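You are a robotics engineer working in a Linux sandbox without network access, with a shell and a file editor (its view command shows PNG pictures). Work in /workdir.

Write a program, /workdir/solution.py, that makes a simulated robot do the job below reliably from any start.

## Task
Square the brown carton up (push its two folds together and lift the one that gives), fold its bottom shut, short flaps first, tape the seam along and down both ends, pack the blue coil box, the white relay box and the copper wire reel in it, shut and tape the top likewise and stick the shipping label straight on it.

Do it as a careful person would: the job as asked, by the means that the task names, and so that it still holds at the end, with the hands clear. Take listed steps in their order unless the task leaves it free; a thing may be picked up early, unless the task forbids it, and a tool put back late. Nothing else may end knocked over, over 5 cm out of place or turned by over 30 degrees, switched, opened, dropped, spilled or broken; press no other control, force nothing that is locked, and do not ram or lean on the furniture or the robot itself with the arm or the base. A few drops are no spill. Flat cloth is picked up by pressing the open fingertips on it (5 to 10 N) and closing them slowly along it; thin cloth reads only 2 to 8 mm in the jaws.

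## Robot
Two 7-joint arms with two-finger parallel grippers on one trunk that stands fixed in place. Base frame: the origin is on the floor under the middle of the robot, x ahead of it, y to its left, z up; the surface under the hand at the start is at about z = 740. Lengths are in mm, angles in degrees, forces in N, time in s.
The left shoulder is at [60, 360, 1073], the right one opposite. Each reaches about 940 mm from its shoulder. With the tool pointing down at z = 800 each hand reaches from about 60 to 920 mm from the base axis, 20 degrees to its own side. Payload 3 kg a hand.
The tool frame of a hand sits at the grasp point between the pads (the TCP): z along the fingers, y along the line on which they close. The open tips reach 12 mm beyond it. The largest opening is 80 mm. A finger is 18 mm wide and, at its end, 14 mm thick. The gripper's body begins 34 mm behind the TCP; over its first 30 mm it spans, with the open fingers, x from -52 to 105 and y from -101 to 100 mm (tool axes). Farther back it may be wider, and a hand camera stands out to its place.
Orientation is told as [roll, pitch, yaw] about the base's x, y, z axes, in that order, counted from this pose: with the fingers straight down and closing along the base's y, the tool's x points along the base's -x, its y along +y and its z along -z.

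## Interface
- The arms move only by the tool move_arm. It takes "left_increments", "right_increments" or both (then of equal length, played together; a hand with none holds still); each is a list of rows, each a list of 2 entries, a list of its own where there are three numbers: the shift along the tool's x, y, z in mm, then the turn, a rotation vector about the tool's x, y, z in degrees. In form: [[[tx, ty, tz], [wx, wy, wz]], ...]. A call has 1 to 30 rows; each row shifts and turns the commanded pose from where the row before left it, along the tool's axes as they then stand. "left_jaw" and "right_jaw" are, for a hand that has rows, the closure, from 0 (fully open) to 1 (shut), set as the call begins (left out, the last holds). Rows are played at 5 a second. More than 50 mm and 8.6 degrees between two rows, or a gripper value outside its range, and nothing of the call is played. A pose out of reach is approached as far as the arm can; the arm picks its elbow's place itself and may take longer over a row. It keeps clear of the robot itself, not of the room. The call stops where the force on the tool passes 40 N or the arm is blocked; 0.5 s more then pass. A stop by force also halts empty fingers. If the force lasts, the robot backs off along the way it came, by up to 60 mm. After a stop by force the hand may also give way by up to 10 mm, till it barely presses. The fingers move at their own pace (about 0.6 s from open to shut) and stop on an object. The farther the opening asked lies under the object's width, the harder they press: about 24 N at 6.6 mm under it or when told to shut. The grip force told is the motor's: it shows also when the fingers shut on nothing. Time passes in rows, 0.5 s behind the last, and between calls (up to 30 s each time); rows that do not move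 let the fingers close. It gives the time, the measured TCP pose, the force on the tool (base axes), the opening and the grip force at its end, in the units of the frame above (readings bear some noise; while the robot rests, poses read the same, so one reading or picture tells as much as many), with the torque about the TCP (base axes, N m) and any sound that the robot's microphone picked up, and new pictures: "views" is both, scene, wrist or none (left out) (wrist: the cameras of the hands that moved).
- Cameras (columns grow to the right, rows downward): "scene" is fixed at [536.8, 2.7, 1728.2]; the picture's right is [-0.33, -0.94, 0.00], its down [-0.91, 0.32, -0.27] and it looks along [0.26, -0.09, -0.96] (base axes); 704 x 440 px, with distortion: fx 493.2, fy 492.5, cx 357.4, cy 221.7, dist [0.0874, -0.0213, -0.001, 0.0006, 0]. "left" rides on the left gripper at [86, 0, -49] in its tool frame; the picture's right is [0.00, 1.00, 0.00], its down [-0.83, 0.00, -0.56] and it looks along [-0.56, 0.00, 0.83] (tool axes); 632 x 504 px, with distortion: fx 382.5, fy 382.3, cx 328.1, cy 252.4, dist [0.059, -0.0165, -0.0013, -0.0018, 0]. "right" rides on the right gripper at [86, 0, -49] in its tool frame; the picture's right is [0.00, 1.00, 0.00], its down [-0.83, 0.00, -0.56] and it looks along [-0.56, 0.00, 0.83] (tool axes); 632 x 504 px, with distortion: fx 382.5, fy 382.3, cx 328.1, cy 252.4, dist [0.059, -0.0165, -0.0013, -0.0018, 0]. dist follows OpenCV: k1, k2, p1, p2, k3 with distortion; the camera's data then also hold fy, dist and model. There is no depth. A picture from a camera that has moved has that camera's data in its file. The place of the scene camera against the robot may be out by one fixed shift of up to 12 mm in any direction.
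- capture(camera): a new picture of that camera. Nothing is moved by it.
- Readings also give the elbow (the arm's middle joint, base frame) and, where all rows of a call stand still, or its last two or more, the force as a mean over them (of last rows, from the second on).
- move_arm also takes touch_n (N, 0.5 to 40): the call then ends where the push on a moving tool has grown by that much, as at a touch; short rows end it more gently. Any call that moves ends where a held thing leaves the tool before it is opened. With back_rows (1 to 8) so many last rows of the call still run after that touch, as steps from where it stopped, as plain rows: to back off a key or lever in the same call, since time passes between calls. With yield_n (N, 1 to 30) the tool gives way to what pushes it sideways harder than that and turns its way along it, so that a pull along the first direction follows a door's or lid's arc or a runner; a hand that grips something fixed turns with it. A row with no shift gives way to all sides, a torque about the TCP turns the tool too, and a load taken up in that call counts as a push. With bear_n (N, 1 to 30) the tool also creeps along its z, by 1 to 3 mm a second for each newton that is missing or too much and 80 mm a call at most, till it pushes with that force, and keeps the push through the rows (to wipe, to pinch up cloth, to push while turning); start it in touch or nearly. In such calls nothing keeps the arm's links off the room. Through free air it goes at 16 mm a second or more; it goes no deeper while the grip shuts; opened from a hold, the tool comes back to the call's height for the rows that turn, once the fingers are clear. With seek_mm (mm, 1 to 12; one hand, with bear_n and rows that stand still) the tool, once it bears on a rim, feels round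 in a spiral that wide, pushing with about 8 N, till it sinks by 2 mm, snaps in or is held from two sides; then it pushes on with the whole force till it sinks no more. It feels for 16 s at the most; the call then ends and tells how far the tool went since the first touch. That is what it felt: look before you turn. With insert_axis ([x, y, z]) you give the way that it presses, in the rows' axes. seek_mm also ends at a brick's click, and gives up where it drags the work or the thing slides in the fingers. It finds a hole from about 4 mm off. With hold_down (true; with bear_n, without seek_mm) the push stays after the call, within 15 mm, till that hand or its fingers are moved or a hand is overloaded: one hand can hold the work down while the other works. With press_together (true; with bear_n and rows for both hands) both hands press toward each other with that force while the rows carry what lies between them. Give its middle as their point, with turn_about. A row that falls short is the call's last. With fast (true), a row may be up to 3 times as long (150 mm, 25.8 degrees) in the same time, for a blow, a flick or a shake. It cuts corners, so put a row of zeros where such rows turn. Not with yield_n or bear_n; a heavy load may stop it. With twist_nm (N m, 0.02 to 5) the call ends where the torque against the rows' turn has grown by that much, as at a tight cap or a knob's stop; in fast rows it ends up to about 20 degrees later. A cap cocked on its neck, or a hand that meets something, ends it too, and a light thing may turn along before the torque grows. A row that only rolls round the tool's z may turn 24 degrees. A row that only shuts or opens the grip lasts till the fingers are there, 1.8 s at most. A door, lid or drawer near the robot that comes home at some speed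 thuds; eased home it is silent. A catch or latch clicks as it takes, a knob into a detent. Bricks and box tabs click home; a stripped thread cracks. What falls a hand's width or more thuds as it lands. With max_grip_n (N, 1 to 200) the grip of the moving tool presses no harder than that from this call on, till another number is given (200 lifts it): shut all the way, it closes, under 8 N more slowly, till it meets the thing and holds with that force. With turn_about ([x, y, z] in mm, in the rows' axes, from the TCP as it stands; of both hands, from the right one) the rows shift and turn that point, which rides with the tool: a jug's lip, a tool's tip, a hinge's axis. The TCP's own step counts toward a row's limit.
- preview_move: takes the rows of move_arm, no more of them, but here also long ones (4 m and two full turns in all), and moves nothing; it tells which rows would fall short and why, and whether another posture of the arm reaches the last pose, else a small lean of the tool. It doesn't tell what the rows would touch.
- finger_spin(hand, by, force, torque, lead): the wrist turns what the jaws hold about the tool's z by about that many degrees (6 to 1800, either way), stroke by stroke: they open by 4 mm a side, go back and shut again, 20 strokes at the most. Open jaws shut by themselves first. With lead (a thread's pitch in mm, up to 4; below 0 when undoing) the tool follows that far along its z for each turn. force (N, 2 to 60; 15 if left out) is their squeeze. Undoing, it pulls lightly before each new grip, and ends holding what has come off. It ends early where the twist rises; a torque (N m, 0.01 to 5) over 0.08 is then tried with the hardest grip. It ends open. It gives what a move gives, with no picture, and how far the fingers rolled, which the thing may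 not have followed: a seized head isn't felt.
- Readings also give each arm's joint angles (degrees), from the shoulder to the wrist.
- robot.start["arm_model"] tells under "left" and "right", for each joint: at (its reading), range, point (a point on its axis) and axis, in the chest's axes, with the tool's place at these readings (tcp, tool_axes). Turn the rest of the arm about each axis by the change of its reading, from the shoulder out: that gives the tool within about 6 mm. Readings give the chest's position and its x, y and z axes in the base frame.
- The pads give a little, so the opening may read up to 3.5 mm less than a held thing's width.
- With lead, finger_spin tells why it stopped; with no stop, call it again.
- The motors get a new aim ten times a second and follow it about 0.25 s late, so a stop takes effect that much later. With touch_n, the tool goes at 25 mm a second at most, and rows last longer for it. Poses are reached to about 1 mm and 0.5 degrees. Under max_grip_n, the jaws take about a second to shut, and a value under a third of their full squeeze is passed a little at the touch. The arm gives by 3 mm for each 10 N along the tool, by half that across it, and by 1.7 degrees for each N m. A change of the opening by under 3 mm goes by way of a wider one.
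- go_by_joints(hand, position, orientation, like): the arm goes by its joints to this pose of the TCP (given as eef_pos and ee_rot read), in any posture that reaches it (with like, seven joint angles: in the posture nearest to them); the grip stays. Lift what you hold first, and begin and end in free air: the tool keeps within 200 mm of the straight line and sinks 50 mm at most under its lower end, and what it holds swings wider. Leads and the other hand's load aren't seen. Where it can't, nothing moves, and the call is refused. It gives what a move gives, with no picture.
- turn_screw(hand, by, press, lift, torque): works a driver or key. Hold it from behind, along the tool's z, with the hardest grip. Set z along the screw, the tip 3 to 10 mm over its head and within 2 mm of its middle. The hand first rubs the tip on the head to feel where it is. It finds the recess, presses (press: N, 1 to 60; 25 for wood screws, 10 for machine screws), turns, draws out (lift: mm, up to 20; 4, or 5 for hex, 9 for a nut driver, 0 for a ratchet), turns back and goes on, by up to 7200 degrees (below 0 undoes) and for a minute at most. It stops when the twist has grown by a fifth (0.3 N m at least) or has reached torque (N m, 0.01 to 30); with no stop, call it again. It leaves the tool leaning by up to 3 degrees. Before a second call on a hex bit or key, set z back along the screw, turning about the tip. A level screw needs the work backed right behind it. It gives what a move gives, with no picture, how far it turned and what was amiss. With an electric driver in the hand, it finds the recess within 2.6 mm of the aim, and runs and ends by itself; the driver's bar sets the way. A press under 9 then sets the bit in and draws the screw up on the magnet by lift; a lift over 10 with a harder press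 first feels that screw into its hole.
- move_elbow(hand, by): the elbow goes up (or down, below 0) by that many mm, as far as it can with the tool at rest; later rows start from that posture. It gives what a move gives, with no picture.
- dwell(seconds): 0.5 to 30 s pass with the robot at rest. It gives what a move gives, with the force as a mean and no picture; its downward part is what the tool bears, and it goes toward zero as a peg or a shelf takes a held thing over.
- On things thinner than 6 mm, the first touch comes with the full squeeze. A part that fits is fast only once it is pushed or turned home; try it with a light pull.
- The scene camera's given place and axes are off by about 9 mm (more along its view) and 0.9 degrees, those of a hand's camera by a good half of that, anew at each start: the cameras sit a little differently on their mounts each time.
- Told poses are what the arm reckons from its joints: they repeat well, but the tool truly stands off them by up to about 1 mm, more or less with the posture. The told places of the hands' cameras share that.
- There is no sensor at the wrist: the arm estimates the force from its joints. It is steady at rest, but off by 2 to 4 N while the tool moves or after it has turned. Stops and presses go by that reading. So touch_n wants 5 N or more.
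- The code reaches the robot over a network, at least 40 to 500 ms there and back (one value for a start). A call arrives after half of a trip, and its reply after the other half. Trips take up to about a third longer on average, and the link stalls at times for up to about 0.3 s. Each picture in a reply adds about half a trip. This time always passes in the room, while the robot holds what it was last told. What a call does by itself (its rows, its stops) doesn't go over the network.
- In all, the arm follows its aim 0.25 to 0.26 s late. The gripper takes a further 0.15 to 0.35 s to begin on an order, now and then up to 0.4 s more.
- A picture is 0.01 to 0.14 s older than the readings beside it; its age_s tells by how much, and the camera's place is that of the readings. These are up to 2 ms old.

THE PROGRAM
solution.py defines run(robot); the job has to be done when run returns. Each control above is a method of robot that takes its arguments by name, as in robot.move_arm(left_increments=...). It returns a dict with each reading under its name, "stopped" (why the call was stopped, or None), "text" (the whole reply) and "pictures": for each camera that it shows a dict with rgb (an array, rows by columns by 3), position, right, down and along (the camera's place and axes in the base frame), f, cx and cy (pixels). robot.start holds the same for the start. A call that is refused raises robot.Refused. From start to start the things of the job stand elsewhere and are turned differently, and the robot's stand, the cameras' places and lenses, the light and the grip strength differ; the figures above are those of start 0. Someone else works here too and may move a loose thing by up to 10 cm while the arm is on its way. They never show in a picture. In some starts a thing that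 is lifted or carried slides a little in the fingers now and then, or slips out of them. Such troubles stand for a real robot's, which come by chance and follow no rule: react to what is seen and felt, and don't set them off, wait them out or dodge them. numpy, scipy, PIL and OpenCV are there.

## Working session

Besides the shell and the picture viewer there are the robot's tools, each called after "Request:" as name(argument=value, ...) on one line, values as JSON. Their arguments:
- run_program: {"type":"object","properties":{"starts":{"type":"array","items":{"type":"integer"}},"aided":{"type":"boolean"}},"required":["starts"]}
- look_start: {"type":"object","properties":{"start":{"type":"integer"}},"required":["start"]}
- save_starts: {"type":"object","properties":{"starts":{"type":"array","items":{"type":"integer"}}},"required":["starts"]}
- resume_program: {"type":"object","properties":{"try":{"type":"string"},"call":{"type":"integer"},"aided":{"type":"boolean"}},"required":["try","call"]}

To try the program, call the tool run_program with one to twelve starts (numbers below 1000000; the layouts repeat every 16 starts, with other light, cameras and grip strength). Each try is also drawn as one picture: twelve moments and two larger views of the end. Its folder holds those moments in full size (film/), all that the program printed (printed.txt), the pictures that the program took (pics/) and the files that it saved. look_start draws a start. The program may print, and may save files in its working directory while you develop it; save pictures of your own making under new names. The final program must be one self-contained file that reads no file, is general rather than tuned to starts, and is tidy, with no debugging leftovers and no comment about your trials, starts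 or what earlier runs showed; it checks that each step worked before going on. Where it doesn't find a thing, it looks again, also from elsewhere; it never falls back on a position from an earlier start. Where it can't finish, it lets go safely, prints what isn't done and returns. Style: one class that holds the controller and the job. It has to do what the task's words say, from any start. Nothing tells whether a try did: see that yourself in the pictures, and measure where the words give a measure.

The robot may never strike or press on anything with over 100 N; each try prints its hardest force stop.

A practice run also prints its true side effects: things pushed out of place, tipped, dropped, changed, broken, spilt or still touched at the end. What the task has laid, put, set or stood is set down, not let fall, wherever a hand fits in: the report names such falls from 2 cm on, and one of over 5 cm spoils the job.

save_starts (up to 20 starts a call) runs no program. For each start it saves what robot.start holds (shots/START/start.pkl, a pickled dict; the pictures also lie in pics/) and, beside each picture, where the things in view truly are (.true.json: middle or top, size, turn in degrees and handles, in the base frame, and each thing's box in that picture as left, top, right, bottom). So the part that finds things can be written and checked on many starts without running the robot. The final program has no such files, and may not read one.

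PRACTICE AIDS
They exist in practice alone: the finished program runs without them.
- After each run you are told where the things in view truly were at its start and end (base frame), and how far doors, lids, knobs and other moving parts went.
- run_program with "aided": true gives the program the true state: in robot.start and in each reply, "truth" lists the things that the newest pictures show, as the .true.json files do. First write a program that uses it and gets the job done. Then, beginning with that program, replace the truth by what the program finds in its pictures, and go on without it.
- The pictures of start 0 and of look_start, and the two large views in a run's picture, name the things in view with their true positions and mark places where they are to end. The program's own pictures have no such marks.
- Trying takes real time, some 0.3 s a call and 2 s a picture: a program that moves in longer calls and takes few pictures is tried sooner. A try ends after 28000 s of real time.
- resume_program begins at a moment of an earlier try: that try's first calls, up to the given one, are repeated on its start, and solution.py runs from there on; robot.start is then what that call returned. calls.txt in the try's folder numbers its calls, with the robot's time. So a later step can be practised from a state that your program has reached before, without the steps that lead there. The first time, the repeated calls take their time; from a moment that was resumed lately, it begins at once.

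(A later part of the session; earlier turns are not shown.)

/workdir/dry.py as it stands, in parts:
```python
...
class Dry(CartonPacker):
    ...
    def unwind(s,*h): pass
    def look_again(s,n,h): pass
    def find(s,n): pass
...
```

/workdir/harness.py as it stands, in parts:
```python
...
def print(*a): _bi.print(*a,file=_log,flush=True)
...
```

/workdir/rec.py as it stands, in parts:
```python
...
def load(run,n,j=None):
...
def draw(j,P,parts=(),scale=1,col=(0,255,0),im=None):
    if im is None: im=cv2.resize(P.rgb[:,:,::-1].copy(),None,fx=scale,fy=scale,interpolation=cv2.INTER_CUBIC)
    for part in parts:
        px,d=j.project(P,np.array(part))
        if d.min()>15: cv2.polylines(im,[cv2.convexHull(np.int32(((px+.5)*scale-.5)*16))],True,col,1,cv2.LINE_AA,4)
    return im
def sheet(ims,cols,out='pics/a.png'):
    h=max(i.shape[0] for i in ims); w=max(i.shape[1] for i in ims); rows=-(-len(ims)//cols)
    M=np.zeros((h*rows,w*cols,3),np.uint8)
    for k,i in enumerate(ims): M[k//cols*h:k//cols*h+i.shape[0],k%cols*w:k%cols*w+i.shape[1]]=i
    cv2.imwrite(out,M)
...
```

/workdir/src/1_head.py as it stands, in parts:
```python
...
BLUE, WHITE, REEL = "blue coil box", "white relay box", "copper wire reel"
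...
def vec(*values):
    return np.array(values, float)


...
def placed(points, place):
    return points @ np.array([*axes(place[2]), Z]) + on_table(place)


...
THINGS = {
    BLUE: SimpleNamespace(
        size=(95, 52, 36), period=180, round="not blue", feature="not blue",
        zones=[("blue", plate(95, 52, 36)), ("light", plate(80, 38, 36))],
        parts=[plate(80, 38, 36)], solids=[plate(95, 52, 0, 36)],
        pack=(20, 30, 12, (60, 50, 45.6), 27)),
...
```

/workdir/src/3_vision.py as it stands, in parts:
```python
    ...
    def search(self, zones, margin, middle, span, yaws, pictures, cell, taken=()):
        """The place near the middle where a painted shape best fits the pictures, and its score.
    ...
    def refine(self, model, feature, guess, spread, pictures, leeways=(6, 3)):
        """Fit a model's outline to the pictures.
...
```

```bash
cd /workdir; sed -i 's/def look_again(s,n,h)/def look_again(s,n,h,t=0)/' dry.py; cat > ov <<'EOF'
#!/bin/bash
# ov RUN : failures and step starts, one line per start
for d in $(ls -dv runs/$1_start*); do echo "--- ${d#runs/}: $(grep -E '^== ' $d/log.txt | awk '{printf "%s@%s ",$2,$(NF-4)}')"; awk '/^ *[0-9]+ +[0-9.]+ /{n=$1} /FAILED|Trying|Turning|Taking|keeps|Traceback|Error|Not done|job is done/{print "   "n": "substr($0,1,150)} /STOP/&&!/as was asked/{print "   "n": STOP "$3" "substr($0,index($0,"STOP")+5,70)}' $d/log.txt; done
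EOF
chmod +x ov; ./ov 059
```

```text
--- 059_start0: 0@0 1@4 2@36 3@63 4@71 5@189 6@214 7@243 8@255 9@267 10@366 -1@384 
   94: STOP seal>shut>fold_right_flap stopped in row 11 (right hand): the force on the tool passed its limit
   94: STOP seal>shut>fold_right_flap stopped in row 11 (right hand): the force on the tool passed its limit
   94: FAILED shut and tape the bottom stopped in row 11 (right hand): the force on the tool passed its limit at 40 N (the readings are from after the stop);
   112: STOP seal>shut>open_out>splay stopped in row 11 (right hand): the force on the tool passed its limit
   112: STOP seal>shut>open_out>splay stopped in row 11 (right hand): the force on the tool passed its limit
   112: FAILED shut and tape the bottom stopped in row 11 (right hand): the force on the tool passed its limit at 45 N (the readings are from after the stop);
   318: FAILED shut and tape the top the tape doesn't cover the seam and both ends
   385: The job is done.
--- 059_start1: 0@0 1@4 2@38 3@65 4@73 5@140 6@165 7@194 8@228 9@276 10@329 
   202: STOP pack>rise stopped in row 5 (left hand): the held thing left the tool; the comman
   202: FAILED pack the white relay box stopped in row 5 (left hand): the held thing left the tool; the commanded pose is now the measured one
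   211: FAILED pack the white relay box the white relay box has moved
   237: STOP pack stopped in row 11 (left hand): the held thing left the tool; the comma
   237: FAILED pack the copper wire reel stopped in row 11 (left hand): the held thing left the tool; the commanded pose is now the measured one
   248: FAILED pack the copper wire reel the copper wire reel isn't where it was
   347: FAILED stick the label on left hand out of reach, approached as far as the arm can
   351: Taking the left hand away: left hand out of reach, approached as far as the arm can
   353: FAILED stick the label on left hand out of reach, approached as far as the arm can
   357: Taking the left hand away: left hand out of reach, approached as far as the arm can
   359: FAILED stick the label on left hand out of reach, approached as far as the arm can
   363: Taking the left hand away: left hand out of reach, approached as far as the arm can
   365: FAILED stick the label on left hand out of reach, approached as far as the arm can
--- 059_start3: 0@0 1@4 2@27 3@54 4@62 5@125 6@150 7@179 
   185: FAILED pack the white relay box the white relay box isn't where it was
   196: FAILED pack the white relay box the white relay box isn't where it was
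   207: FAILED pack the white relay box the white relay box isn't where it was
   218: FAILED pack the white relay box the white relay box isn't where it was
--- 059_start4: 0@0 1@4 2@41 3@68 4@76 5@140 6@165 7@194 
   200: FAILED pack the white relay box the white relay box isn't where it was
   211: FAILED pack the white relay box the white relay box isn't where it was
   222: FAILED pack the white relay box the white relay box isn't where it was
   233: FAILED pack the white relay box the white relay box isn't where it was
--- 059_start5: 0@0 1@4 2@49 3@76 4@84 5@175 6@200 7@230 8@242 9@254 10@309 -1@327 
   119: FAILED shut and tape the bottom the gun doesn't sit well in the jaws
   328: The job is done.
--- 059_start7: 0@0 1@4 2@34 3@61 4@69 5@132 6@157 7@186 8@231 9@244 10@297 -1@315 
   7: Trying to make room: the blue coil box has moved
   10: Trying to make room: the blue coil box has moved
   192: FAILED pack the white relay box the white relay box isn't where it was
   203: FAILED pack the white relay box the white relay box isn't where it was
   214: FAILED pack the white relay box the white relay box isn't where it was
   316: The job is done.
--- 059_start8: 0@0 1@4 2@46 3@73 4@81 5@145 
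   165: Turning the carton: left hand out of reach, approached as far as the arm can
   168: FAILED turn it over the carton isn't seen upright
   177: Turning the carton: left hand out of reach, approached as far as the arm can
   180: FAILED turn it over the carton isn't seen upright
   189: Turning the carton: left hand out of reach, approached as far as the arm can
   191: FAILED turn it over left hand out of reach, approached as far as the arm can
   197: FAILED turn it over left hand out of reach, approached as far as the arm can
--- 059_start10: 0@0 1@4 2@16 3@43 4@51 
   52: FAILED shut and tape the bottom right hand out of reach, approached as far as the arm can
   59: FAILED shut and tape the bottom right hand out of reach, approached as far as the arm can
   66: FAILED shut and tape the bottom right hand out of reach, approached as far as the arm can
   73: FAILED shut and tape the bottom right hand out of reach, approached as far as the arm can
--- 059_start11: 0@0 1@4 2@16 3@43 4@51 5@149 6@174 7@220 8@232 9@258 10@311 -1@329 
   94: FAILED shut and tape the bottom the tape doesn't run off the roll
   195: FAILED pack the blue coil box the blue coil box has moved
   203: FAILED pack the blue coil box the blue coil box has moved
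   240: STOP pack>rise stopped in row 5 (left hand): the held thing left the tool; the comman
   240: FAILED pack the copper wire reel stopped in row 5 (left hand): the held thing left the tool; the commanded pose is now the measured one
   330: The job is done.
--- 059_start12: 0@0 1@4 2@35 3@62 4@70 5@134 6@159 7@188 8@200 9@212 
   125: STOP seal>put_gun_back stopped in row 30 (right hand): the held thing left the tool; the comm
   125: FAILED shut and tape the bottom stopped in row 30 (right hand): the held thing left the tool; the commanded pose is now the measured one
   239: FAILED shut and tape the top the tape gun isn't where it was
   252: FAILED shut and tape the top move_arm was refused: row 18 steps farther than a row can; nothing moved
   265: FAILED shut and tape the top move_arm was refused: row 18 steps farther than a row can; nothing moved
   278: FAILED shut and tape the top move_arm was refused: row 18 steps farther than a row can; nothing moved
--- 059_start14: 0@0 1@4 2@16 3@43 4@51 5@114 6@139 7@168 8@180 9@193 10@323 -1@341 
   57: The left arm keeps its posture: go_by_joints was refused: it found no way there; nothing moved
   218: FAILED shut and tape the top the gun doesn't sit well in the jaws
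   257: FAILED shut and tape the top right hand out of reach, approached as far as the arm can
   262: Taking the right hand away: right hand out of reach, approached as far as the arm can
   263: FAILED shut and tape the top right hand out of reach, approached as far as the arm can
   342: The job is done.
--- 059_start15: 0@0 1@4 2@27 3@54 4@62 5@126 6@151 7@180 8@192 9@204 10@257 -1@280 
   281: The job is done.
```

```bash
cd /workdir && ./show.py 059_start3 -a 183-190 | cut -c1-170; ./show.py 059_start4 -a 199-201| cut -c1-170; ./show.py 059_start7 -a 190-230 | grep -A1 -E "spot|grip"| cut -c1-150; grep -h -A1 atgrip runs/059*/log.txt | grep spot | cut -c1-130; grep -n "def spot(" -A36 src/3_vision.py
```

```text
--- 059_start3
183 525.4 pack>pick l[663 336 817] e2.2 F[0 0 -10] w67.3 PIC
 spot white L None err None [661 331 -120]
184 527.4 look_again>rise l[663 335 1001] e1.4 F[0 0 -11] w67.3
185 531.6 find>park l[370 539 1032] e2.2 F[0 2 -4] w67.3 r[369 -539 1028] e2.2 F[-2 -1 -2] w56.0 PIC
 spot white S [660.6 329.8 60.1] sc0.61 sh0.83 err [-0.4 -1.2 0.1]
FAILED pack the white the white isn't where it was
189 534.3 let_go>rise l[369 539 1051] e2.0 F[-1 1 -5] w67.3
190 535.2 let_go>rise r[370 -539 1048] e2.4 F[0 -1 -2] w56.0
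--- 059_start4
199 544.9 look_again>rise l[725 164 1000] e1.3 F[0 1 2] w67.1
200 550.5 find>park l[370 539 1031] e1.3 F[0 0 -1] w67.1 r[370 -540 1029] e1.0 F[0 1 0] w56.2 PIC
 spot white S [718.9 163.6 -0.2] sc0.56 sh0.81 err [-2.1 -1.4 -0.2]
FAILED pack the white the white isn't where it was
 spot white L None err None [630 389 30]
191 543.1 look_again>rise l[624 384 999] e1.4 F[0 4 -1] w66.9
--
 spot white S [627.4 386.9 30.8] sc0.65 sh0.82 err [-2.6 -2.1 0.8]
FAILED pack the white the white isn't where it was
--
 spot white L [628.4 388 30.3] sc0.57 sh0.93 err [-1.6 -1 0.3]
201 564.2 pack>pick l[624 386 817] e0.8 F[0 3 0] w66.9 PIC
 spot white L None err None [630 389 30]
202 566.1 look_again>rise l[624 385 1001] e0.9 F[0 3 -1] w66.9
--
 spot white S [627.5 386.8 30.7] sc0.65 sh0.82 err [-2.5 -2.2 0.7]
FAILED pack the white the white isn't where it was
--
 spot white L [628.6 387.5 30.4] sc0.58 sh0.93 err [-1.4 -1.5 0.4]
212 585.6 pack>pick l[625 385 816] e0.5 F[0 2 0] w66.9 PIC
 spot white L None err None [630 389 30]
213 587.8 look_again>rise l[626 385 1001] e1.1 F[0 4 -1] w66.9
--
 spot white S [627.4 386.9 30.9] sc0.65 sh0.82 err [-2.6 -2.1 0.9]
FAILED pack the white the white isn't where it was
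--
 spot white L [628.5 387.8 30.2] sc0.57 sh0.93 err [-1.5 -1.2 0.2]
223 607.6 pack>pick l[625 385 817] e1.1 F[0 4 0] w66.9 PIC
 spot white L [627.6 387.7 30.2] sc0.46 sh0.69 err [-2.4 -1.3 0.2]
224 610.4 pack>pick l[638 393 775] e1.7 F[0 0 0] w66.9
224 !atgrip
 spot white L [626.2 383.9 29.9] sc0.37 sh0.67 err [-3.8 -5.1 -0.1]
226 613.0 grip>grip l[638 393 775] e1.5 F[0 1 0] w44.6
227 614.8 pack>rise l[637 393 943] e1.1 F[0 0 -1] w44.6
--
230 622.8 grip>grip l[696 -86 809] e1.2 F[0 1 -1] w54.5
      spot blue coil box ['left'] [606.5  31.1  -1.8] sc0.61 sh0.56 err [-6.5 -0.9  0.2] 
      spot white relay box ['left'] None err None [770.  38. -97.]
      spot tape gun ['right'] None err None [ 731.1 -514.1   10. ]
      spot blue coil box ['left'] [660.5 330.5  30. ] sc0.43 sh0.65 err [ 1.5  0.5 -0. ] 
      spot white relay box ['left'] None err None [719. 165.  30.]
      spot copper wire reel ['left'] [665.2 238.6  -0. ] sc0.82 sh0.88 err [ 0.2 -1.4 -0. ] 
      spot tape gun ['right'] None err None [ 733.1 -514.1   10. ]
      spot tape gun ['right'] None err None [ 737.3 -513.1    9. ]
      spot white relay box ['left'] None err None [628. 133.  42.]
      spot blue coil box ['left'] [678.4 -18.2 -64.8] sc0.59 sh0.96 err [-0.6 -1.2  0.2] 
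      spot copper wire reel ['left'] [811.6  -5.1  -0. ] sc0.81 sh0.79 err [ 0.6  0.9 -0. ] 
      spot tape gun ['right'] None err None [ 728.4 -590.9   -8. ]
      spot blue coil box ['left'] [633.5 360.2  29.7] sc0.46 sh0.87 err [ 2.5  0.2 -0.3] 
      spot white relay box ['left'] None err None [662. 270.  31.]
      spot white relay box ['left'] None err None [686. 274.  39.]
      spot copper wire reel ['left'] None err None [705. 195. 145.]
      spot copper wire reel ['left'] None err None [692. 116. 177.]
      spot copper wire reel ['left'] [660.  269.1  -0. ] sc0.83 sh0.90 err [ 0.  -0.9 -0. ] 
      spot tape gun ['right'] None err None [ 732.3 -594.9   -9. ]
      spot blue coil box ['left'] None err None [664. 168. -26.]
      spot blue coil box ['left'] [650.  156.2  41.6] sc0.44 sh0.95 err [-0.   0.2 -0.4] 
      spot tape gun ['right'] None err None [ 763.8 -473.1   12. ]
      spot tape gun ['right'] None err None [ 764.8 -474.1   12. ]
      spot blue coil box ['left'] [695.2 173.6  29.3] sc0.32 sh0.83 err [-0.8 -0.4  0.3] 
      spot white relay box ['left'] None err None [ 591.  306. -117.]
      spot copper wire reel ['left'] [673.3 356.    0. ] sc0.77 sh0.88 err [-0.7  0.   0. ] 
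      spot copper wire reel ['left'] None err None [661. 348.  33.]
      spot tape gun ['right'] None err None [ 767.8 -473.1   12. ]
      spot blue coil box ['left'] None err None [ 676.  106. -125.]
      spot white relay box ['left'] [759.7 137.  -85.8] sc0.66 sh0.65 err [-0.3 -2.   0.2] 
      spot tape gun ['right'] None err None [ 790. -488.    1.]
      spot blue coil box ['left'] None err None [661. 270. -90.]
      spot white relay box ['left'] None err None [660. 392.  90.]
      spot copper wire reel ['left'] None err None [ 835.  250. -150.]
      spot blue coil box ['left'] None err None [ 715.   79. -171.]
      spot tape gun ['right'] None err None [ 764.7 -548.    -6. ]
      spot blue coil box ['left'] None err None [676. 376. 180.]
      spot white relay box ['left'] None err None [692. 269. -22.]
      spot copper wire reel ['left'] None err None [904. 272.  87.]
      spot tape gun ['right'] None err None [ 766.6 -551.9   -7. ]
      spot tape gun ['right'] None err None [ 765.6 -552.9   -7. ]
      spot tape gun ['right'] None err None [ 767.4 -553.9   -8. ]
      spot blue coil box ['left'] None err None [ 698.   84. -157.]
      spot white relay box ['left'] None err None [665. -39.  10.]
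      spot tape gun ['right'] None err None [ 721.8 -609.     5. ]
      spot blue coil box ['left'] [662.1 299.7  30.2] sc0.36 sh0.75 err [ 2.1 -0.3  0.2] 
      spot white relay box ['left'] None err None [765. 224. -31.]
      spot copper wire reel ['left'] None err None [669. 199.  94.]
      spot tape gun ['right'] None err None [ 721.9 -611.     4. ]
      spot white relay box ['left'] None err None [ 611.    3. -130.]
      spot blue coil box ['left'] None err None [718. -38. -81.]
      spot tape gun ['right'] None err None [ 731.1 -614.1   10. ]
      spot blue coil box ['left'] [757.7 191.3 -60.4] sc0.30 sh0.74 err [ 7.7 -5.7 -0.4] 
      spot blue coil box ['left'] None err None [662.  25. 101.]
      spot white relay box ['right'] [ 735.9 -101.8  -64. ] sc0.67 sh0.75 err [-1.1 -0.8 -0. ] 
      spot white relay box ['left'] None err None [738. 135.   0.]
      spot tape gun ['right'] None err None [ 731.1 -664.1   10. ]
      spot blue coil box ['left'] [642.7 282.6   0. ] sc0.30 sh0.75 err [-1.3 -2.4  0. ] 
      spot copper wire reel ['left'] None err None [ 701.   53. -165.]
      spot white relay box ['left'] None err None [641. 225.  54.]
      spot copper wire reel ['left'] [705. 152.   0.] sc0.91 sh0.52 err [-1.  2.  0.] 
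      spot blue coil box ['left'] None err None [ 705.  -53. -149.]
      spot tape gun ['right'] None err None [ 729.8 -672.1   12. ]
      spot tape gun ['right'] None err None [ 729.8 -674.1   12. ]
      spot blue coil box ['left'] [705.7 167.1 -30. ] sc0.39 sh0.91 err [-0.3  0.1  0. ] 
      spot white relay box ['left'] None err None [601. 294.  90.]
      spot copper wire reel ['left'] [601.9 190.8  -0. ] sc0.80 sh0.92 err [ 0.9 -0.2 -0. ] 
      spot tape gun ['right'] None err None [ 732.  -675.1   11. ]
      spot blue coil box ['left'] [725.1 126.4  57.9] sc0.71 sh0.96 err [ 0.1  1.4 -0.1] 
      spot white relay box ['left'] None err None [638.  22.  57.]
      spot tape gun ['right'] None err None [ 731.1 -564.1   10. ]
      spot blue coil box ['left'] [643.7 272.8  60. ] sc0.34 sh0.58 err [-1.3  2.8  0. ] 
      spot white relay box ['left'] [626.2 383.9  29.9] sc0.37 sh0.67 err [-3.8 -5.1 -0.1] 
      spot copper wire reel ['left'] [738.5 239.8   0. ] sc0.69 sh0.40 err [1.5 0.8 0. ] 
      spot tape gun ['right'] None err None [ 734.3 -567.1    9. ]
      spot copper wire reel ['left'] [806.2  29.   -0. ] sc0.75 sh0.74 err [ 1.2  3.  -0. ] 
      spot blue coil box ['left'] [689.2  -6.7  74.5] sc0.64 sh0.59 err [1.2 7.3 0.5] 
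      spot white relay box ['left'] None err None [678.  99. 112.]
      spot tape gun ['right'] None err None [ 704.5 -602.2   13. ]
199:    def spot(self, name, pictures, near=None, span=125):
200-        """A thing's place and the edges that show it, near a place or anywhere; else None."""
201-        thing = THINGS[name]
202-
203-        def zones(place):
204-            return [(tone, [placed(area, place)]) for tone, area in thing.zones]
205-
206-        def model(place):
207-            return [placed(part, place) for part in thing.parts]
208-
209-        yaws = np.arange(0, thing.period, 10)
210-        if near is None:
211-            score, place = self.search(zones, thing.round, vec(760, -120), (220, 660), yaws, pictures, 3.0,
212-                                       self.solids(*(other for other in self.places if other != name)))
213-        else:
214-            score, place = self.search(zones, thing.round, near[:2], span, yaws + near[2], pictures, 3.0)
215-        if score < 0.1:
216-            return None
217-        yaws = place[2] + (np.arange(-8, 9, 2) if thing.period > 1 else np.zeros(1))
218-        score, place = self.search(zones, thing.round, place[:2], 12, yaws, pictures, 1.5)
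219-        spread = vec(10, 10, 6 if thing.period > 1 else 0.01)
220-        place, share, finds = self.refine(model, thing.feature, place, spread, pictures, (4, 2))
221-        if score < 0.2 or share < 0.4:
222-            return None
223-        place[2] = wrap(place[2], 0, thing.period)
224-        return SimpleNamespace(place=place, model=model, finds=finds, score=score, share=share)
225-
226-    def spot_carton(self, pictures, guess, span=125, swing=15):
227-        """The carton's state near a guess, in its present stance, and the edges that show it."""
228-        stance = self.stance
229-
230-        def model(state):
231-            return carton_plates(state, stance)
232-
233-        def zones(place):
234-            return [("card", model(vec(*place, *guess[3:])))]
235-
```

```bash
cd /workdir && ./py - <<'EOF'
from rec import *
ims=[]
for run,n in (('059_start3',182),('059_start3',183),('059_start4',197),('059_start4',198),('059_start7',201),('059_start7',223)):
    j=load(run,n); P=j.pictures['left']; th=THINGS[WHITE]; pl=j.places[WHITE]
    zones=lambda place:[(tone,[placed(area,place)]) for tone,area in th.zones]
    model=lambda place:[placed(p,place) for p in th.parts]
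    sc,p=j.search(zones,th.round,pl[:2],40,np.arange(0,180,10)+pl[2],[P],3.0)
    sc2,p2=j.search(zones,th.round,p[:2],12,p[2]+np.arange(-8,9,2),[P],1.5)
    p3,sh,_=j.refine(model,th.feature,p2,vec(10,10,6),[P],(4,2))
    print(run,n,pl,'%.2f'%sc,p,'%.2f'%sc2,p2,p3,'%.2f'%sh)
    ims.append(draw(j,P,model(pl),0.7))
sheet(ims,3)
EOF
sed -n 1,135p src/3_vision.py
```

```text
059_start3 182 [660.6 330.2  60. ] 0.40 [660.6 330.2  60. ] 0.49 [660.6 330.2  58. ] [660.9 330.   60. ] 0.93
059_start3 183 [660.9 330.   60. ] 0.20 [669.9 327.  180. ] 0.30 [669.9 325.5 188. ] [668.8 324.5 188.6] 0.10
059_start4 197 [719.5 163.5  -0. ] 0.33 [716.5 163.5  -0. ] 0.51 [719.5 163.5  -0. ] [719.7 163.9  -0.1] 0.94
059_start4 198 [719.7 163.9  -0.1] 0.24 [716.7 175.9 109.9] 0.30 [715.2 174.4 107.9] [714.  173.9 111.6] 0.06
059_start7 201 [628.4 388.   30.3] 0.33 [622.4 388.  180.3] 0.48 [622.4 391.  188.3] [623.4 391.3 188.5] 0.17
059_start7 223 [628.5 387.8  30.2] 0.33 [625.5 387.8 200.2] 0.46 [627.  387.8 206.2] [627.6 387.7 210.2] 0.69
    # ------------------------------------------------------------ pictures

    def develop(self, camera, shot):
        """An undistorted picture as warmth, redness and brightness against the table's grey."""
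        lens = np.array([[shot["f"], 0, shot["cx"]], [0, shot.get("fy", shot["f"]), shot["cy"]],
                         [0, 0, 1]])
        height, width = np.shape(shot["rgb"])[:2]
        maps = cv2.initUndistortRectifyMap(lens, vec(*shot.get("dist", [0] * 5)), None, lens,
                                           (width, height), cv2.CV_32FC1)
        rgb = cv2.remap(np.float32(shot["rgb"]), *maps, cv2.INTER_LINEAR)
        red, green, blue = cv2.split(np.log(cv2.GaussianBlur(rgb, (0, 0), 0.6) + 10))
        seen = np.uint8((maps[0] > 2) & (maps[0] < width - 3) & (maps[1] > 2) & (maps[1] < height - 3))
        picture = SimpleNamespace(
            camera=camera, lens=lens, seen=seen, eye=vec(*shot["position"]),
            axes=np.array([shot["right"], shot["down"], shot["along"]], float),
            colours=cv2.merge([red - blue, red - green, green]))
        self.hide_robot(picture)
        if camera not in self.grey:
            bench = block((600, 900), (-450, 300), (TABLE,), 10)
            colours, visible = self.sample(picture, bench[None])
            colours = colours[visible & (abs(colours[..., 0] + 0.05) < 0.25)]
            self.grey[camera] = np.median(colours[colours[:, 2] > np.percentile(colours[:, 2], 25)], axis=0)
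        picture.colours -= self.grey[camera]
        return picture

    def hide_robot(self, picture):
        """Mark what the robot's own hands and arms cover as unseen."""
        ball = np.array([unit(vec(*v)) for v in product((-1, 0, 1), repeat=3) if any(v)])
        for hand in HANDS:
            position, rotation = self.pose(hand)
            parts = [position + part @ rotation.T for part in hand_parts(self.opening(hand))]
            if hand == picture.camera:
                parts = parts[:4]
            else:
                joints = [position - 120 * rotation[:, 2], position - 220 * rotation[:, 2],
                          vec(*self.readings[hand + "_elbow"])]
                parts += [np.vstack([a + radius * ball, b + radius * ball])
                          for a, b, radius in zip(joints, joints[1:], (60, 105))]
            for part in parts:
                pixels, depth = self.project(picture, part)
                if (depth > 15).sum() > 2:
                    hull = cv2.convexHull(np.int32(pixels[depth > 15]))
                    cv2.fillConvexPoly(picture.seen, hull, 0)
                    cv2.polylines(picture.seen, [hull], True, 0, 30 if hand == picture.camera else 10)

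    def camera_pose(self, picture, mount=None):
        """The camera's place and axes, with the error of its mount taken out."""
        mount = self.mounts[picture.camera] if mount is None else mount
        return (picture.eye + mount[:3] @ picture.axes,
                cv2.Rodrigues(np.radians(mount[3:]))[0] @ picture.axes)

    def project(self, picture, points, mount=None):
        eye, view = self.camera_pose(picture, mount)
        rays = (points - eye) @ (picture.lens @ view).T
        return rays[..., :2] / np.maximum(rays[..., 2:], 1), rays[..., 2]

    def sample(self, picture, points, blur=0.0):
        """The colours at a grid of points, and whether each of them is in sight."""
        pixels = np.float32(self.project(picture, points)[0])
        colours = cv2.GaussianBlur(picture.colours, (0, 0), blur) if blur > 0.6 else picture.colours
        return (cv2.remap(colours, pixels, None, cv2.INTER_LINEAR),
                cv2.remap(picture.seen, pixels, None, cv2.INTER_NEAREST) > 0)

    def top_view(self, picture, middle, half, cell):
        """The picture on a level grid round a point: its tones, and which cells are seen."""
        scale = picture.lens[0, 0] / np.linalg.norm(middle - picture.eye)
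        colours, seen = self.sample(picture, level_grid(middle, half, cell), 0.45 * cell * scale)
        warmth, redness, brightness = cv2.split(colours)
        plain = ramp(abs(warmth), 0.4, 0.2)
        brightness -= np.clip(np.percentile(np.append(brightness[seen & (plain > 0.9)], 0), 62), -0.6, 0.3)

        def kernel(size):
            return cv2.getStructuringElement(cv2.MORPH_ELLIPSE, (int(size / cell) | 1,) * 2)

        blank = cv2.morphologyEx(brightness, cv2.MORPH_CLOSE, kernel(16))
        raised = blank - cv2.morphologyEx(blank, cv2.MORPH_OPEN, kernel(56))
        dark = plain * ramp(brightness, -0.3, -0.55)
        light = plain * ramp(blank, -0.45, -0.2)
        tones = {"card": ramp(warmth, 0.15, 0.4), "red": ramp(redness, 0.55, 0.8),
                 "blue": ramp(warmth, -0.2, -0.5), "dark": dark, "light": light,
                 "white": light * ramp(raised, 0.02, 0.12), "any": np.ones_like(dark),
                 "table": plain * ramp(blank, -0.7, -0.45) * ramp(raised, 0.2, 0.06),
                 "print": plain * ramp(cv2.blur(blank - brightness, (5, 5)), 0.03, 0.12)}
        tones.update({"not " + name: 1 - tone for name, tone in tones.items()})
        return tones, np.float32(seen)

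    def search(self, zones, margin, middle, span, yaws, pictures, cell, taken=()):
        """The place near the middle where a painted shape best fits the pictures, and its score.

        `zones(place)` gives the shape as a list of (tone, convex parts). It can't stand
        within the obstacles that are `taken`.
        """
        corners = np.vstack([part for _, parts in zones(vec(*middle, 0)) for part in parts])
        level = vec(*middle, np.median(corners[:, 2]))
        radius = int((np.linalg.norm(corners - level, axis=1).max() * 1.15 + 14) / cell)
        shifts = np.int32(np.broadcast_to(span, 2) / cell)
        views = [self.top_view(picture, level, shifts + radius, cell) for picture in pictures]
        free = distances(level_grid(vec(*middle, TABLE), shifts, cell), taken) > 12
        best = (-1.0, None)
        for yaw in yaws:
            shape = zones(vec(*middle, yaw))
            names = [margin] + [tone for tone, _ in shape]
            match, sight = np.zeros((2, len(names), *(2 * shifts + 1)), np.float32)
            for picture, (tones, seen) in zip(pictures, views):
                eye = self.camera_pose(picture)[0]
                canvas = np.zeros((2 * radius + 1,) * 2, np.uint8)
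                for index, (_, parts) in enumerate(shape, 2):
                    for part in parts:
                        flat = eye + (part - eye) * (eye[2] - level[2]) / (eye[2] - part[:, 2:])
                        hull = np.int32(((flat - level)[:, 1::-1] / cell + radius) * 16)
                        cv2.fillConvexPoly(canvas, cv2.convexHull(hull), index, shift=4)
                distance = cv2.distanceTransform(np.uint8(canvas == 0), cv2.DIST_L2, 3)
                canvas[(distance > 0) & (distance * cell < 14)] = 1
                for index, name in enumerate(names):
                    zone = np.float32(canvas == index + 1)
                    zone /= max(zone.sum(), 1)
                    match[index] += cv2.matchTemplate(tones[name] * seen, zone, cv2.TM_CCORR)
                    sight[index] += cv2.matchTemplate(seen, zone, cv2.TM_CCORR)
            score = np.prod((match + 0.01) / (sight + 0.03), axis=0) * (sight.min(axis=0) > 0.45) * free
            peak = np.unravel_index(score.argmax(), score.shape)
            if score[peak] > best[0]:
                best = (float(score[peak]), vec(*(middle + (peak - shifts) * cell), yaw))
        return best

    def edges(self, picture, parts, feature, leeway):
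        """Where the picture shows the outline of these convex parts, within a leeway in mm.

        Returns the number of outline points in sight and, for those found, how they mix
        two of the parts' corners, their pixels and their normals.
        """
        corners = np.vstack(list(parts))
        pixels, depth = self.project(picture, corners)
        if depth.min() < 15:
            return 0, None
        outline, pairs, first = np.zeros_like(picture.seen), [], 0
```

View /workdir/pics/a.png

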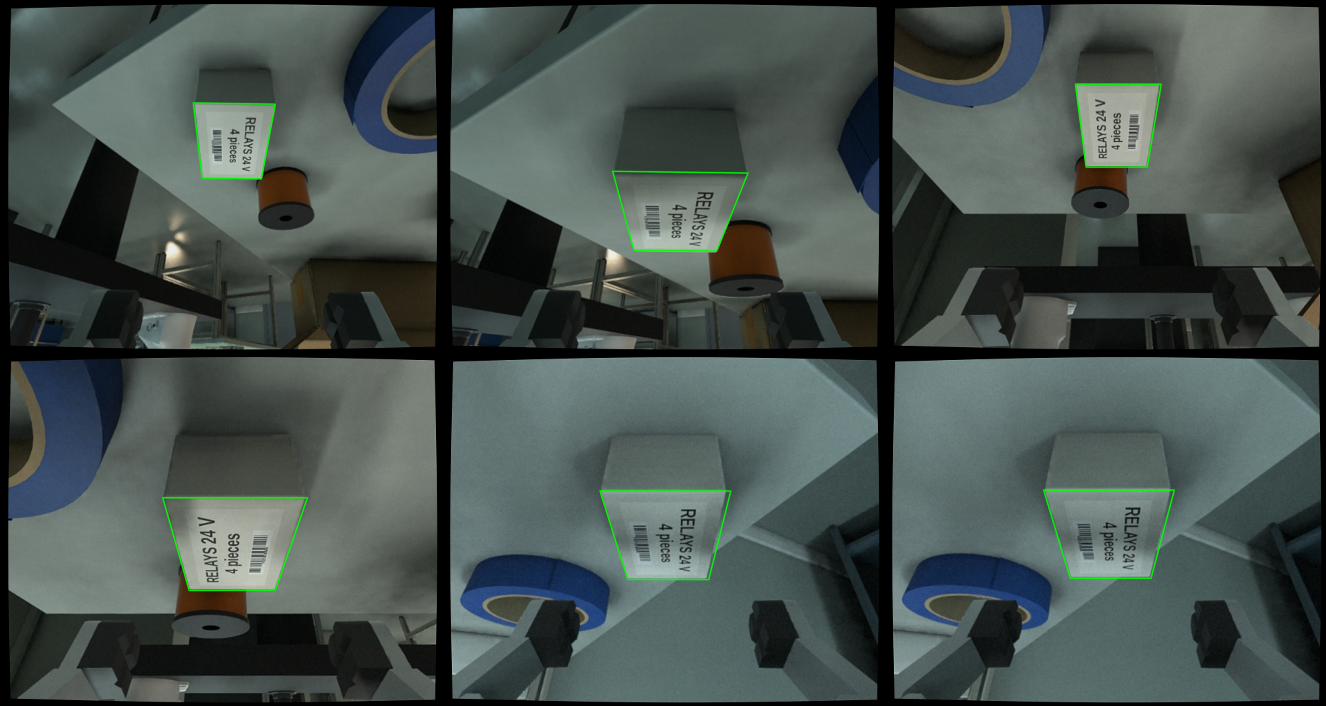

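```bash
cd /workdir && ./show.py 059_start0 -a 84-135 | cut -c1-190
```

```text
--- 059_start0
 86 275.6 shut>fold_short_flaps l[559 -53 978] e1.1 F[0 0 0] w55.8 r[805 -194 983] e0.5 F[3 -8 1] w56.1
 87 281.1 shut>fold_short_flaps l[625 -91 908] e2.8 F[3 -1 5] w55.8 r[750 -161 906] e3.1 F[0 -7 5] w56.4
 88 284.4 shut>fold_short_flaps l[619 -87 1050] e0.6 F[1 -1 -1] w55.8 r[767 -172 1029] e0.7 F[1 -7 1] w56.1
 89 287.4 shut>fold_short_flaps r[607 -321 1102] e0.6 F[2 -6 1] w56.1 PIC
 bottom up sr [696 -133 -29 90 64 -54 67 -56] sc0.86 sh0.97 err [-0.4 0.1 0.5 -0] bbf=-55 btf=0 fbf=-55 ftf=0 lbf=67 ltf=0 lw=89 rbf=63
 90 291.6 seal>shut l[713 -97 978] e2.0 F[0 1 -1] w79.8
 91 293.7 seal>shut l[714 -96 911] e2.4 F[1 2 7] w79.8
 92 295.9 shut>fold_right_flap r[632 -290 946] e0.3 F[3 -6 -1] w40.2
 94 303.9 shut>fold_right_flap r[702 -169 957] e27.2 F[0 -10 5] w40.2 STOP stopped in row 11 (right hand): the force on the tool passed its limit at 40 N (the readings are fro
 94 303.9 shut>fold_right_flap r[702 -169 957] e27.2 F[0 -10 5] w40.2 STOP stopped in row 11 (right hand): the force on the tool passed its limit at 40 N (the readings are fro
FAILED shut and tape the bottom stopped in row 11 (right hand): the force on the tool passed its limit at 40 N (the readings are from after the stop); the commanded pose is now the measured 
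 98 307.1 let_go>rise l[720 -86 995] e13.5 F[0 0 -1] w79.8
 99 308.6 let_go>rise r[702 -168 998] e2.5 F[0 -7 5] w40.2
100 311.0 taped>view_l[612 91 1097] e11.4 F[1 0 -1] w79.8 r[606 -320 1099] e2.2 F[1 -5 1] w40.2 PIC
 bottom up srl [728 -87 -29 89 65 -54 73 5] sc0.60 sh0.92 err [0.4 -1.5 0.5 -0.2] bbf=-54 btf=1 fbf=4 ftf=-1 lbf=73 ltf=0 lw=88 rbf=63
101 313.4 shut>view_l[607 81 1102] e0.6 F[1 1 -2] w79.8 r[607 -320 1099] e2.3 F[0 -5 1] w40.2 PIC
 bottom up srl [729 -88 -29 89 65 -54 74 5] sc0.88 sh0.91 err [0.7 -1.6 0.5 -0.1] bbf=-54 btf=1 fbf=4 ftf=-1 lbf=73 ltf=0 lw=88 rbf=63 rtf=0
 bottom up srl [729 -88 -29 89 65 -54 74 5] sc0.88 sh0.91 err [0.7 -1.6 0.5 -0.1] bbf=-54 btf=1 fbf=4 ftf=-1 lbf=73 ltf=0 lw=88 rbf=63 rtf=0
102 319.0 open_out>align r[693 -149 974] e2.6 F[0 2 2] w56.1
103 321.3 grip>grip r[693 -149 974] e0.3 F[1 1 1] w3.3
104 323.1 open_out>align r[644 -182 976] e0.5 F[1 0 1] w3.3
105 325.4 grip>grip r[644 -182 976] e0.6 F[1 0 1] w40.2
106 326.9 open_out>align r[646 -179 1068] e0.1 F[0 0 1] w40.2
107 330.6 align>view_l[607 81 1102] e0.7 F[0 0 0] w79.8 r[606 -320 1101] e1.4 F[0 -5 2] w40.2 PIC
 bottom up srl [680 -123 -31 88 66 -54 70 4] sc0.89 sh0.94 err [0.2 -0.9 0.5 -0.6] bbf=-54 btf=0 fbf=3 ftf=0 lbf=70 ltf=0 lw=88 rbf=63 rtf=0
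 bottom up srl [680 -123 -31 88 66 -54 70 4] sc0.89 sh0.94 err [0.2 -0.9 0.5 -0.6] bbf=-54 btf=0 fbf=3 ftf=0 lbf=70 ltf=0 lw=88 rbf=63 rtf=0
110 338.0 open_out>splay l[709 -75 988] e1.1 F[1 -1 0] w55.8 r[652 -170 988] e0.8 F[2 -5 2] w56.1
112 344.1 open_out>splay l[744 -16 938] e23.6 F[0 1 0] w55.8 r[621 -228 959] e44.3 F[1 -4 8] w56.1 STOP stopped in row 11 (right hand): the force on the tool passed its limit at 45 N (the re
112 344.1 open_out>splay l[744 -16 938] e23.6 F[0 1 0] w55.8 r[621 -228 959] e44.3 F[1 -4 8] w56.1 STOP stopped in row 11 (right hand): the force on the tool passed its limit at 45 N (the re
FAILED shut and tape the bottom stopped in row 11 (right hand): the force on the tool passed its limit at 45 N (the readings are from after the stop); the commanded pose is now the measured 
116 347.2 let_go>rise l[744 -16 1000] e0.6 F[0 0 -2] w55.8
117 348.5 let_go>rise r[621 -228 999] e1.5 F[2 -4 -1] w56.1
118 350.9 taped>view_l[607 81 1101] e0.1 F[1 1 -1] w55.8 r[607 -322 1100] e1.8 F[2 -5 2] w56.1 PIC
 bottom up srl [661 -170 -30 85 65 -54 91 -8] sc0.66 sh0.95 err [-0.1 -1.7 0.5 -0.4] bbf=-54 btf=0 fbf=-8 ftf=0 lbf=67 ltf=0 lw=84 rbf=63 rtf=0
 bottom up srl [661 -170 -30 85 65 -54 91 -8] sc0.90 sh0.95 err [-0.1 -1.7 0.5 -0.4] bbf=-54 btf=0 fbf=-8 ftf=0 lbf=67 ltf=0 lw=84 rbf=63 rtf=0
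 bottom up srl [661 -170 -30 85 65 -54 91 -8] sc0.90 sh0.95 err [-0.1 -1.7 0.5 -0.4] bbf=-54 btf=0 fbf=-8 ftf=0 lbf=67 ltf=0 lw=84 rbf=63 rtf=0
119 356.9 open_out>align r[617 -244 974] e1.0 F[0 1 0] w56.1
120 359.2 grip>grip r[617 -244 975] e0.9 F[0 1 -1] w3.3
121 361.0 open_out>align r[637 -194 974] e1.3 F[-1 -2 2] w3.3
122 363.1 grip>grip r[637 -194 974] e1.3 F[-1 -2 1] w40.2
123 364.7 open_out>align r[634 -200 1066] e1.0 F[-1 0 2] w40.2
124 368.4 align>view_l[607 81 1101] e0.1 F[1 0 0] w55.8 r[607 -321 1100] e1.4 F[1 -4 -1] w40.2 PIC
 bottom up srl [679 -121 -30 84 65 -54 93 -8] sc0.89 sh0.93 err [-0.3 -0.7 0.5 -0] bbf=-54 btf=0 fbf=-8 ftf=0 lbf=67 ltf=0 lw=84 rbf=63 rtf=0
 bottom up srl [679 -121 -30 84 65 -54 93 -8] sc0.89 sh0.93 err [-0.3 -0.7 0.5 -0] bbf=-54 btf=0 fbf=-8 ftf=0 lbf=67 ltf=0 lw=84 rbf=63 rtf=0
127 374.9 open_out>splay l[709 -70 990] e0.6 F[1 0 -1] w55.8 r[650 -172 989] e0.8 F[0 -5 0] w56.1
128 378.6 open_out>splay l[740 -15 916] e1.4 F[-1 0 -1] w55.8 r[620 -228 928] e14.0 F[1 -5 28] w53.1
129 382.0 open_out>splay l[739 6 1065] e0.8 F[-1 -1 -1] w55.8 r[608 -244 1065] e0.3 F[0 -4 0] w56.1
130 384.5 splay>view_l[607 81 1101] e0.7 F[1 -1 1] w55.8 r[608 -321 1102] e0.5 F[2 -5 2] w56.1 PIC
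 bottom up srl [653 -181 -31 83 58 -53 92 -12] sc0.72 sh0.97 err [0 -0.6 0.5 -0.6] bbf=-54 btf=0 fbf=-11 ftf=1 lbf=65 ltf=0 lw=82 rbf=57 rtf=0
133 390.6 open_out>splay l[684 -130 989] e0.7 F[1 0 -1] w55.8 r[623 -231 990] e0.5 F[1 -7 1] w56.1
134 394.3 open_out>splay l[718 -74 917] e3.3 F[1 3 5] w55.5 r[590 -287 919] e4.2 F[-3 -6 12] w56.4
135 397.8 open_out>splay l[709 -49 1065] e1.0 F[-1 -1 0] w55.8 r[581 -303 1065] e0.1 F[1 -7 0] w56.1
```

```bash
cd /workdir && ./py rec.py 059_start0 3 0.8 89:r 95 96 97 107:r 107:l 124:r 124:l 124:s
```

```text
(no output)
```

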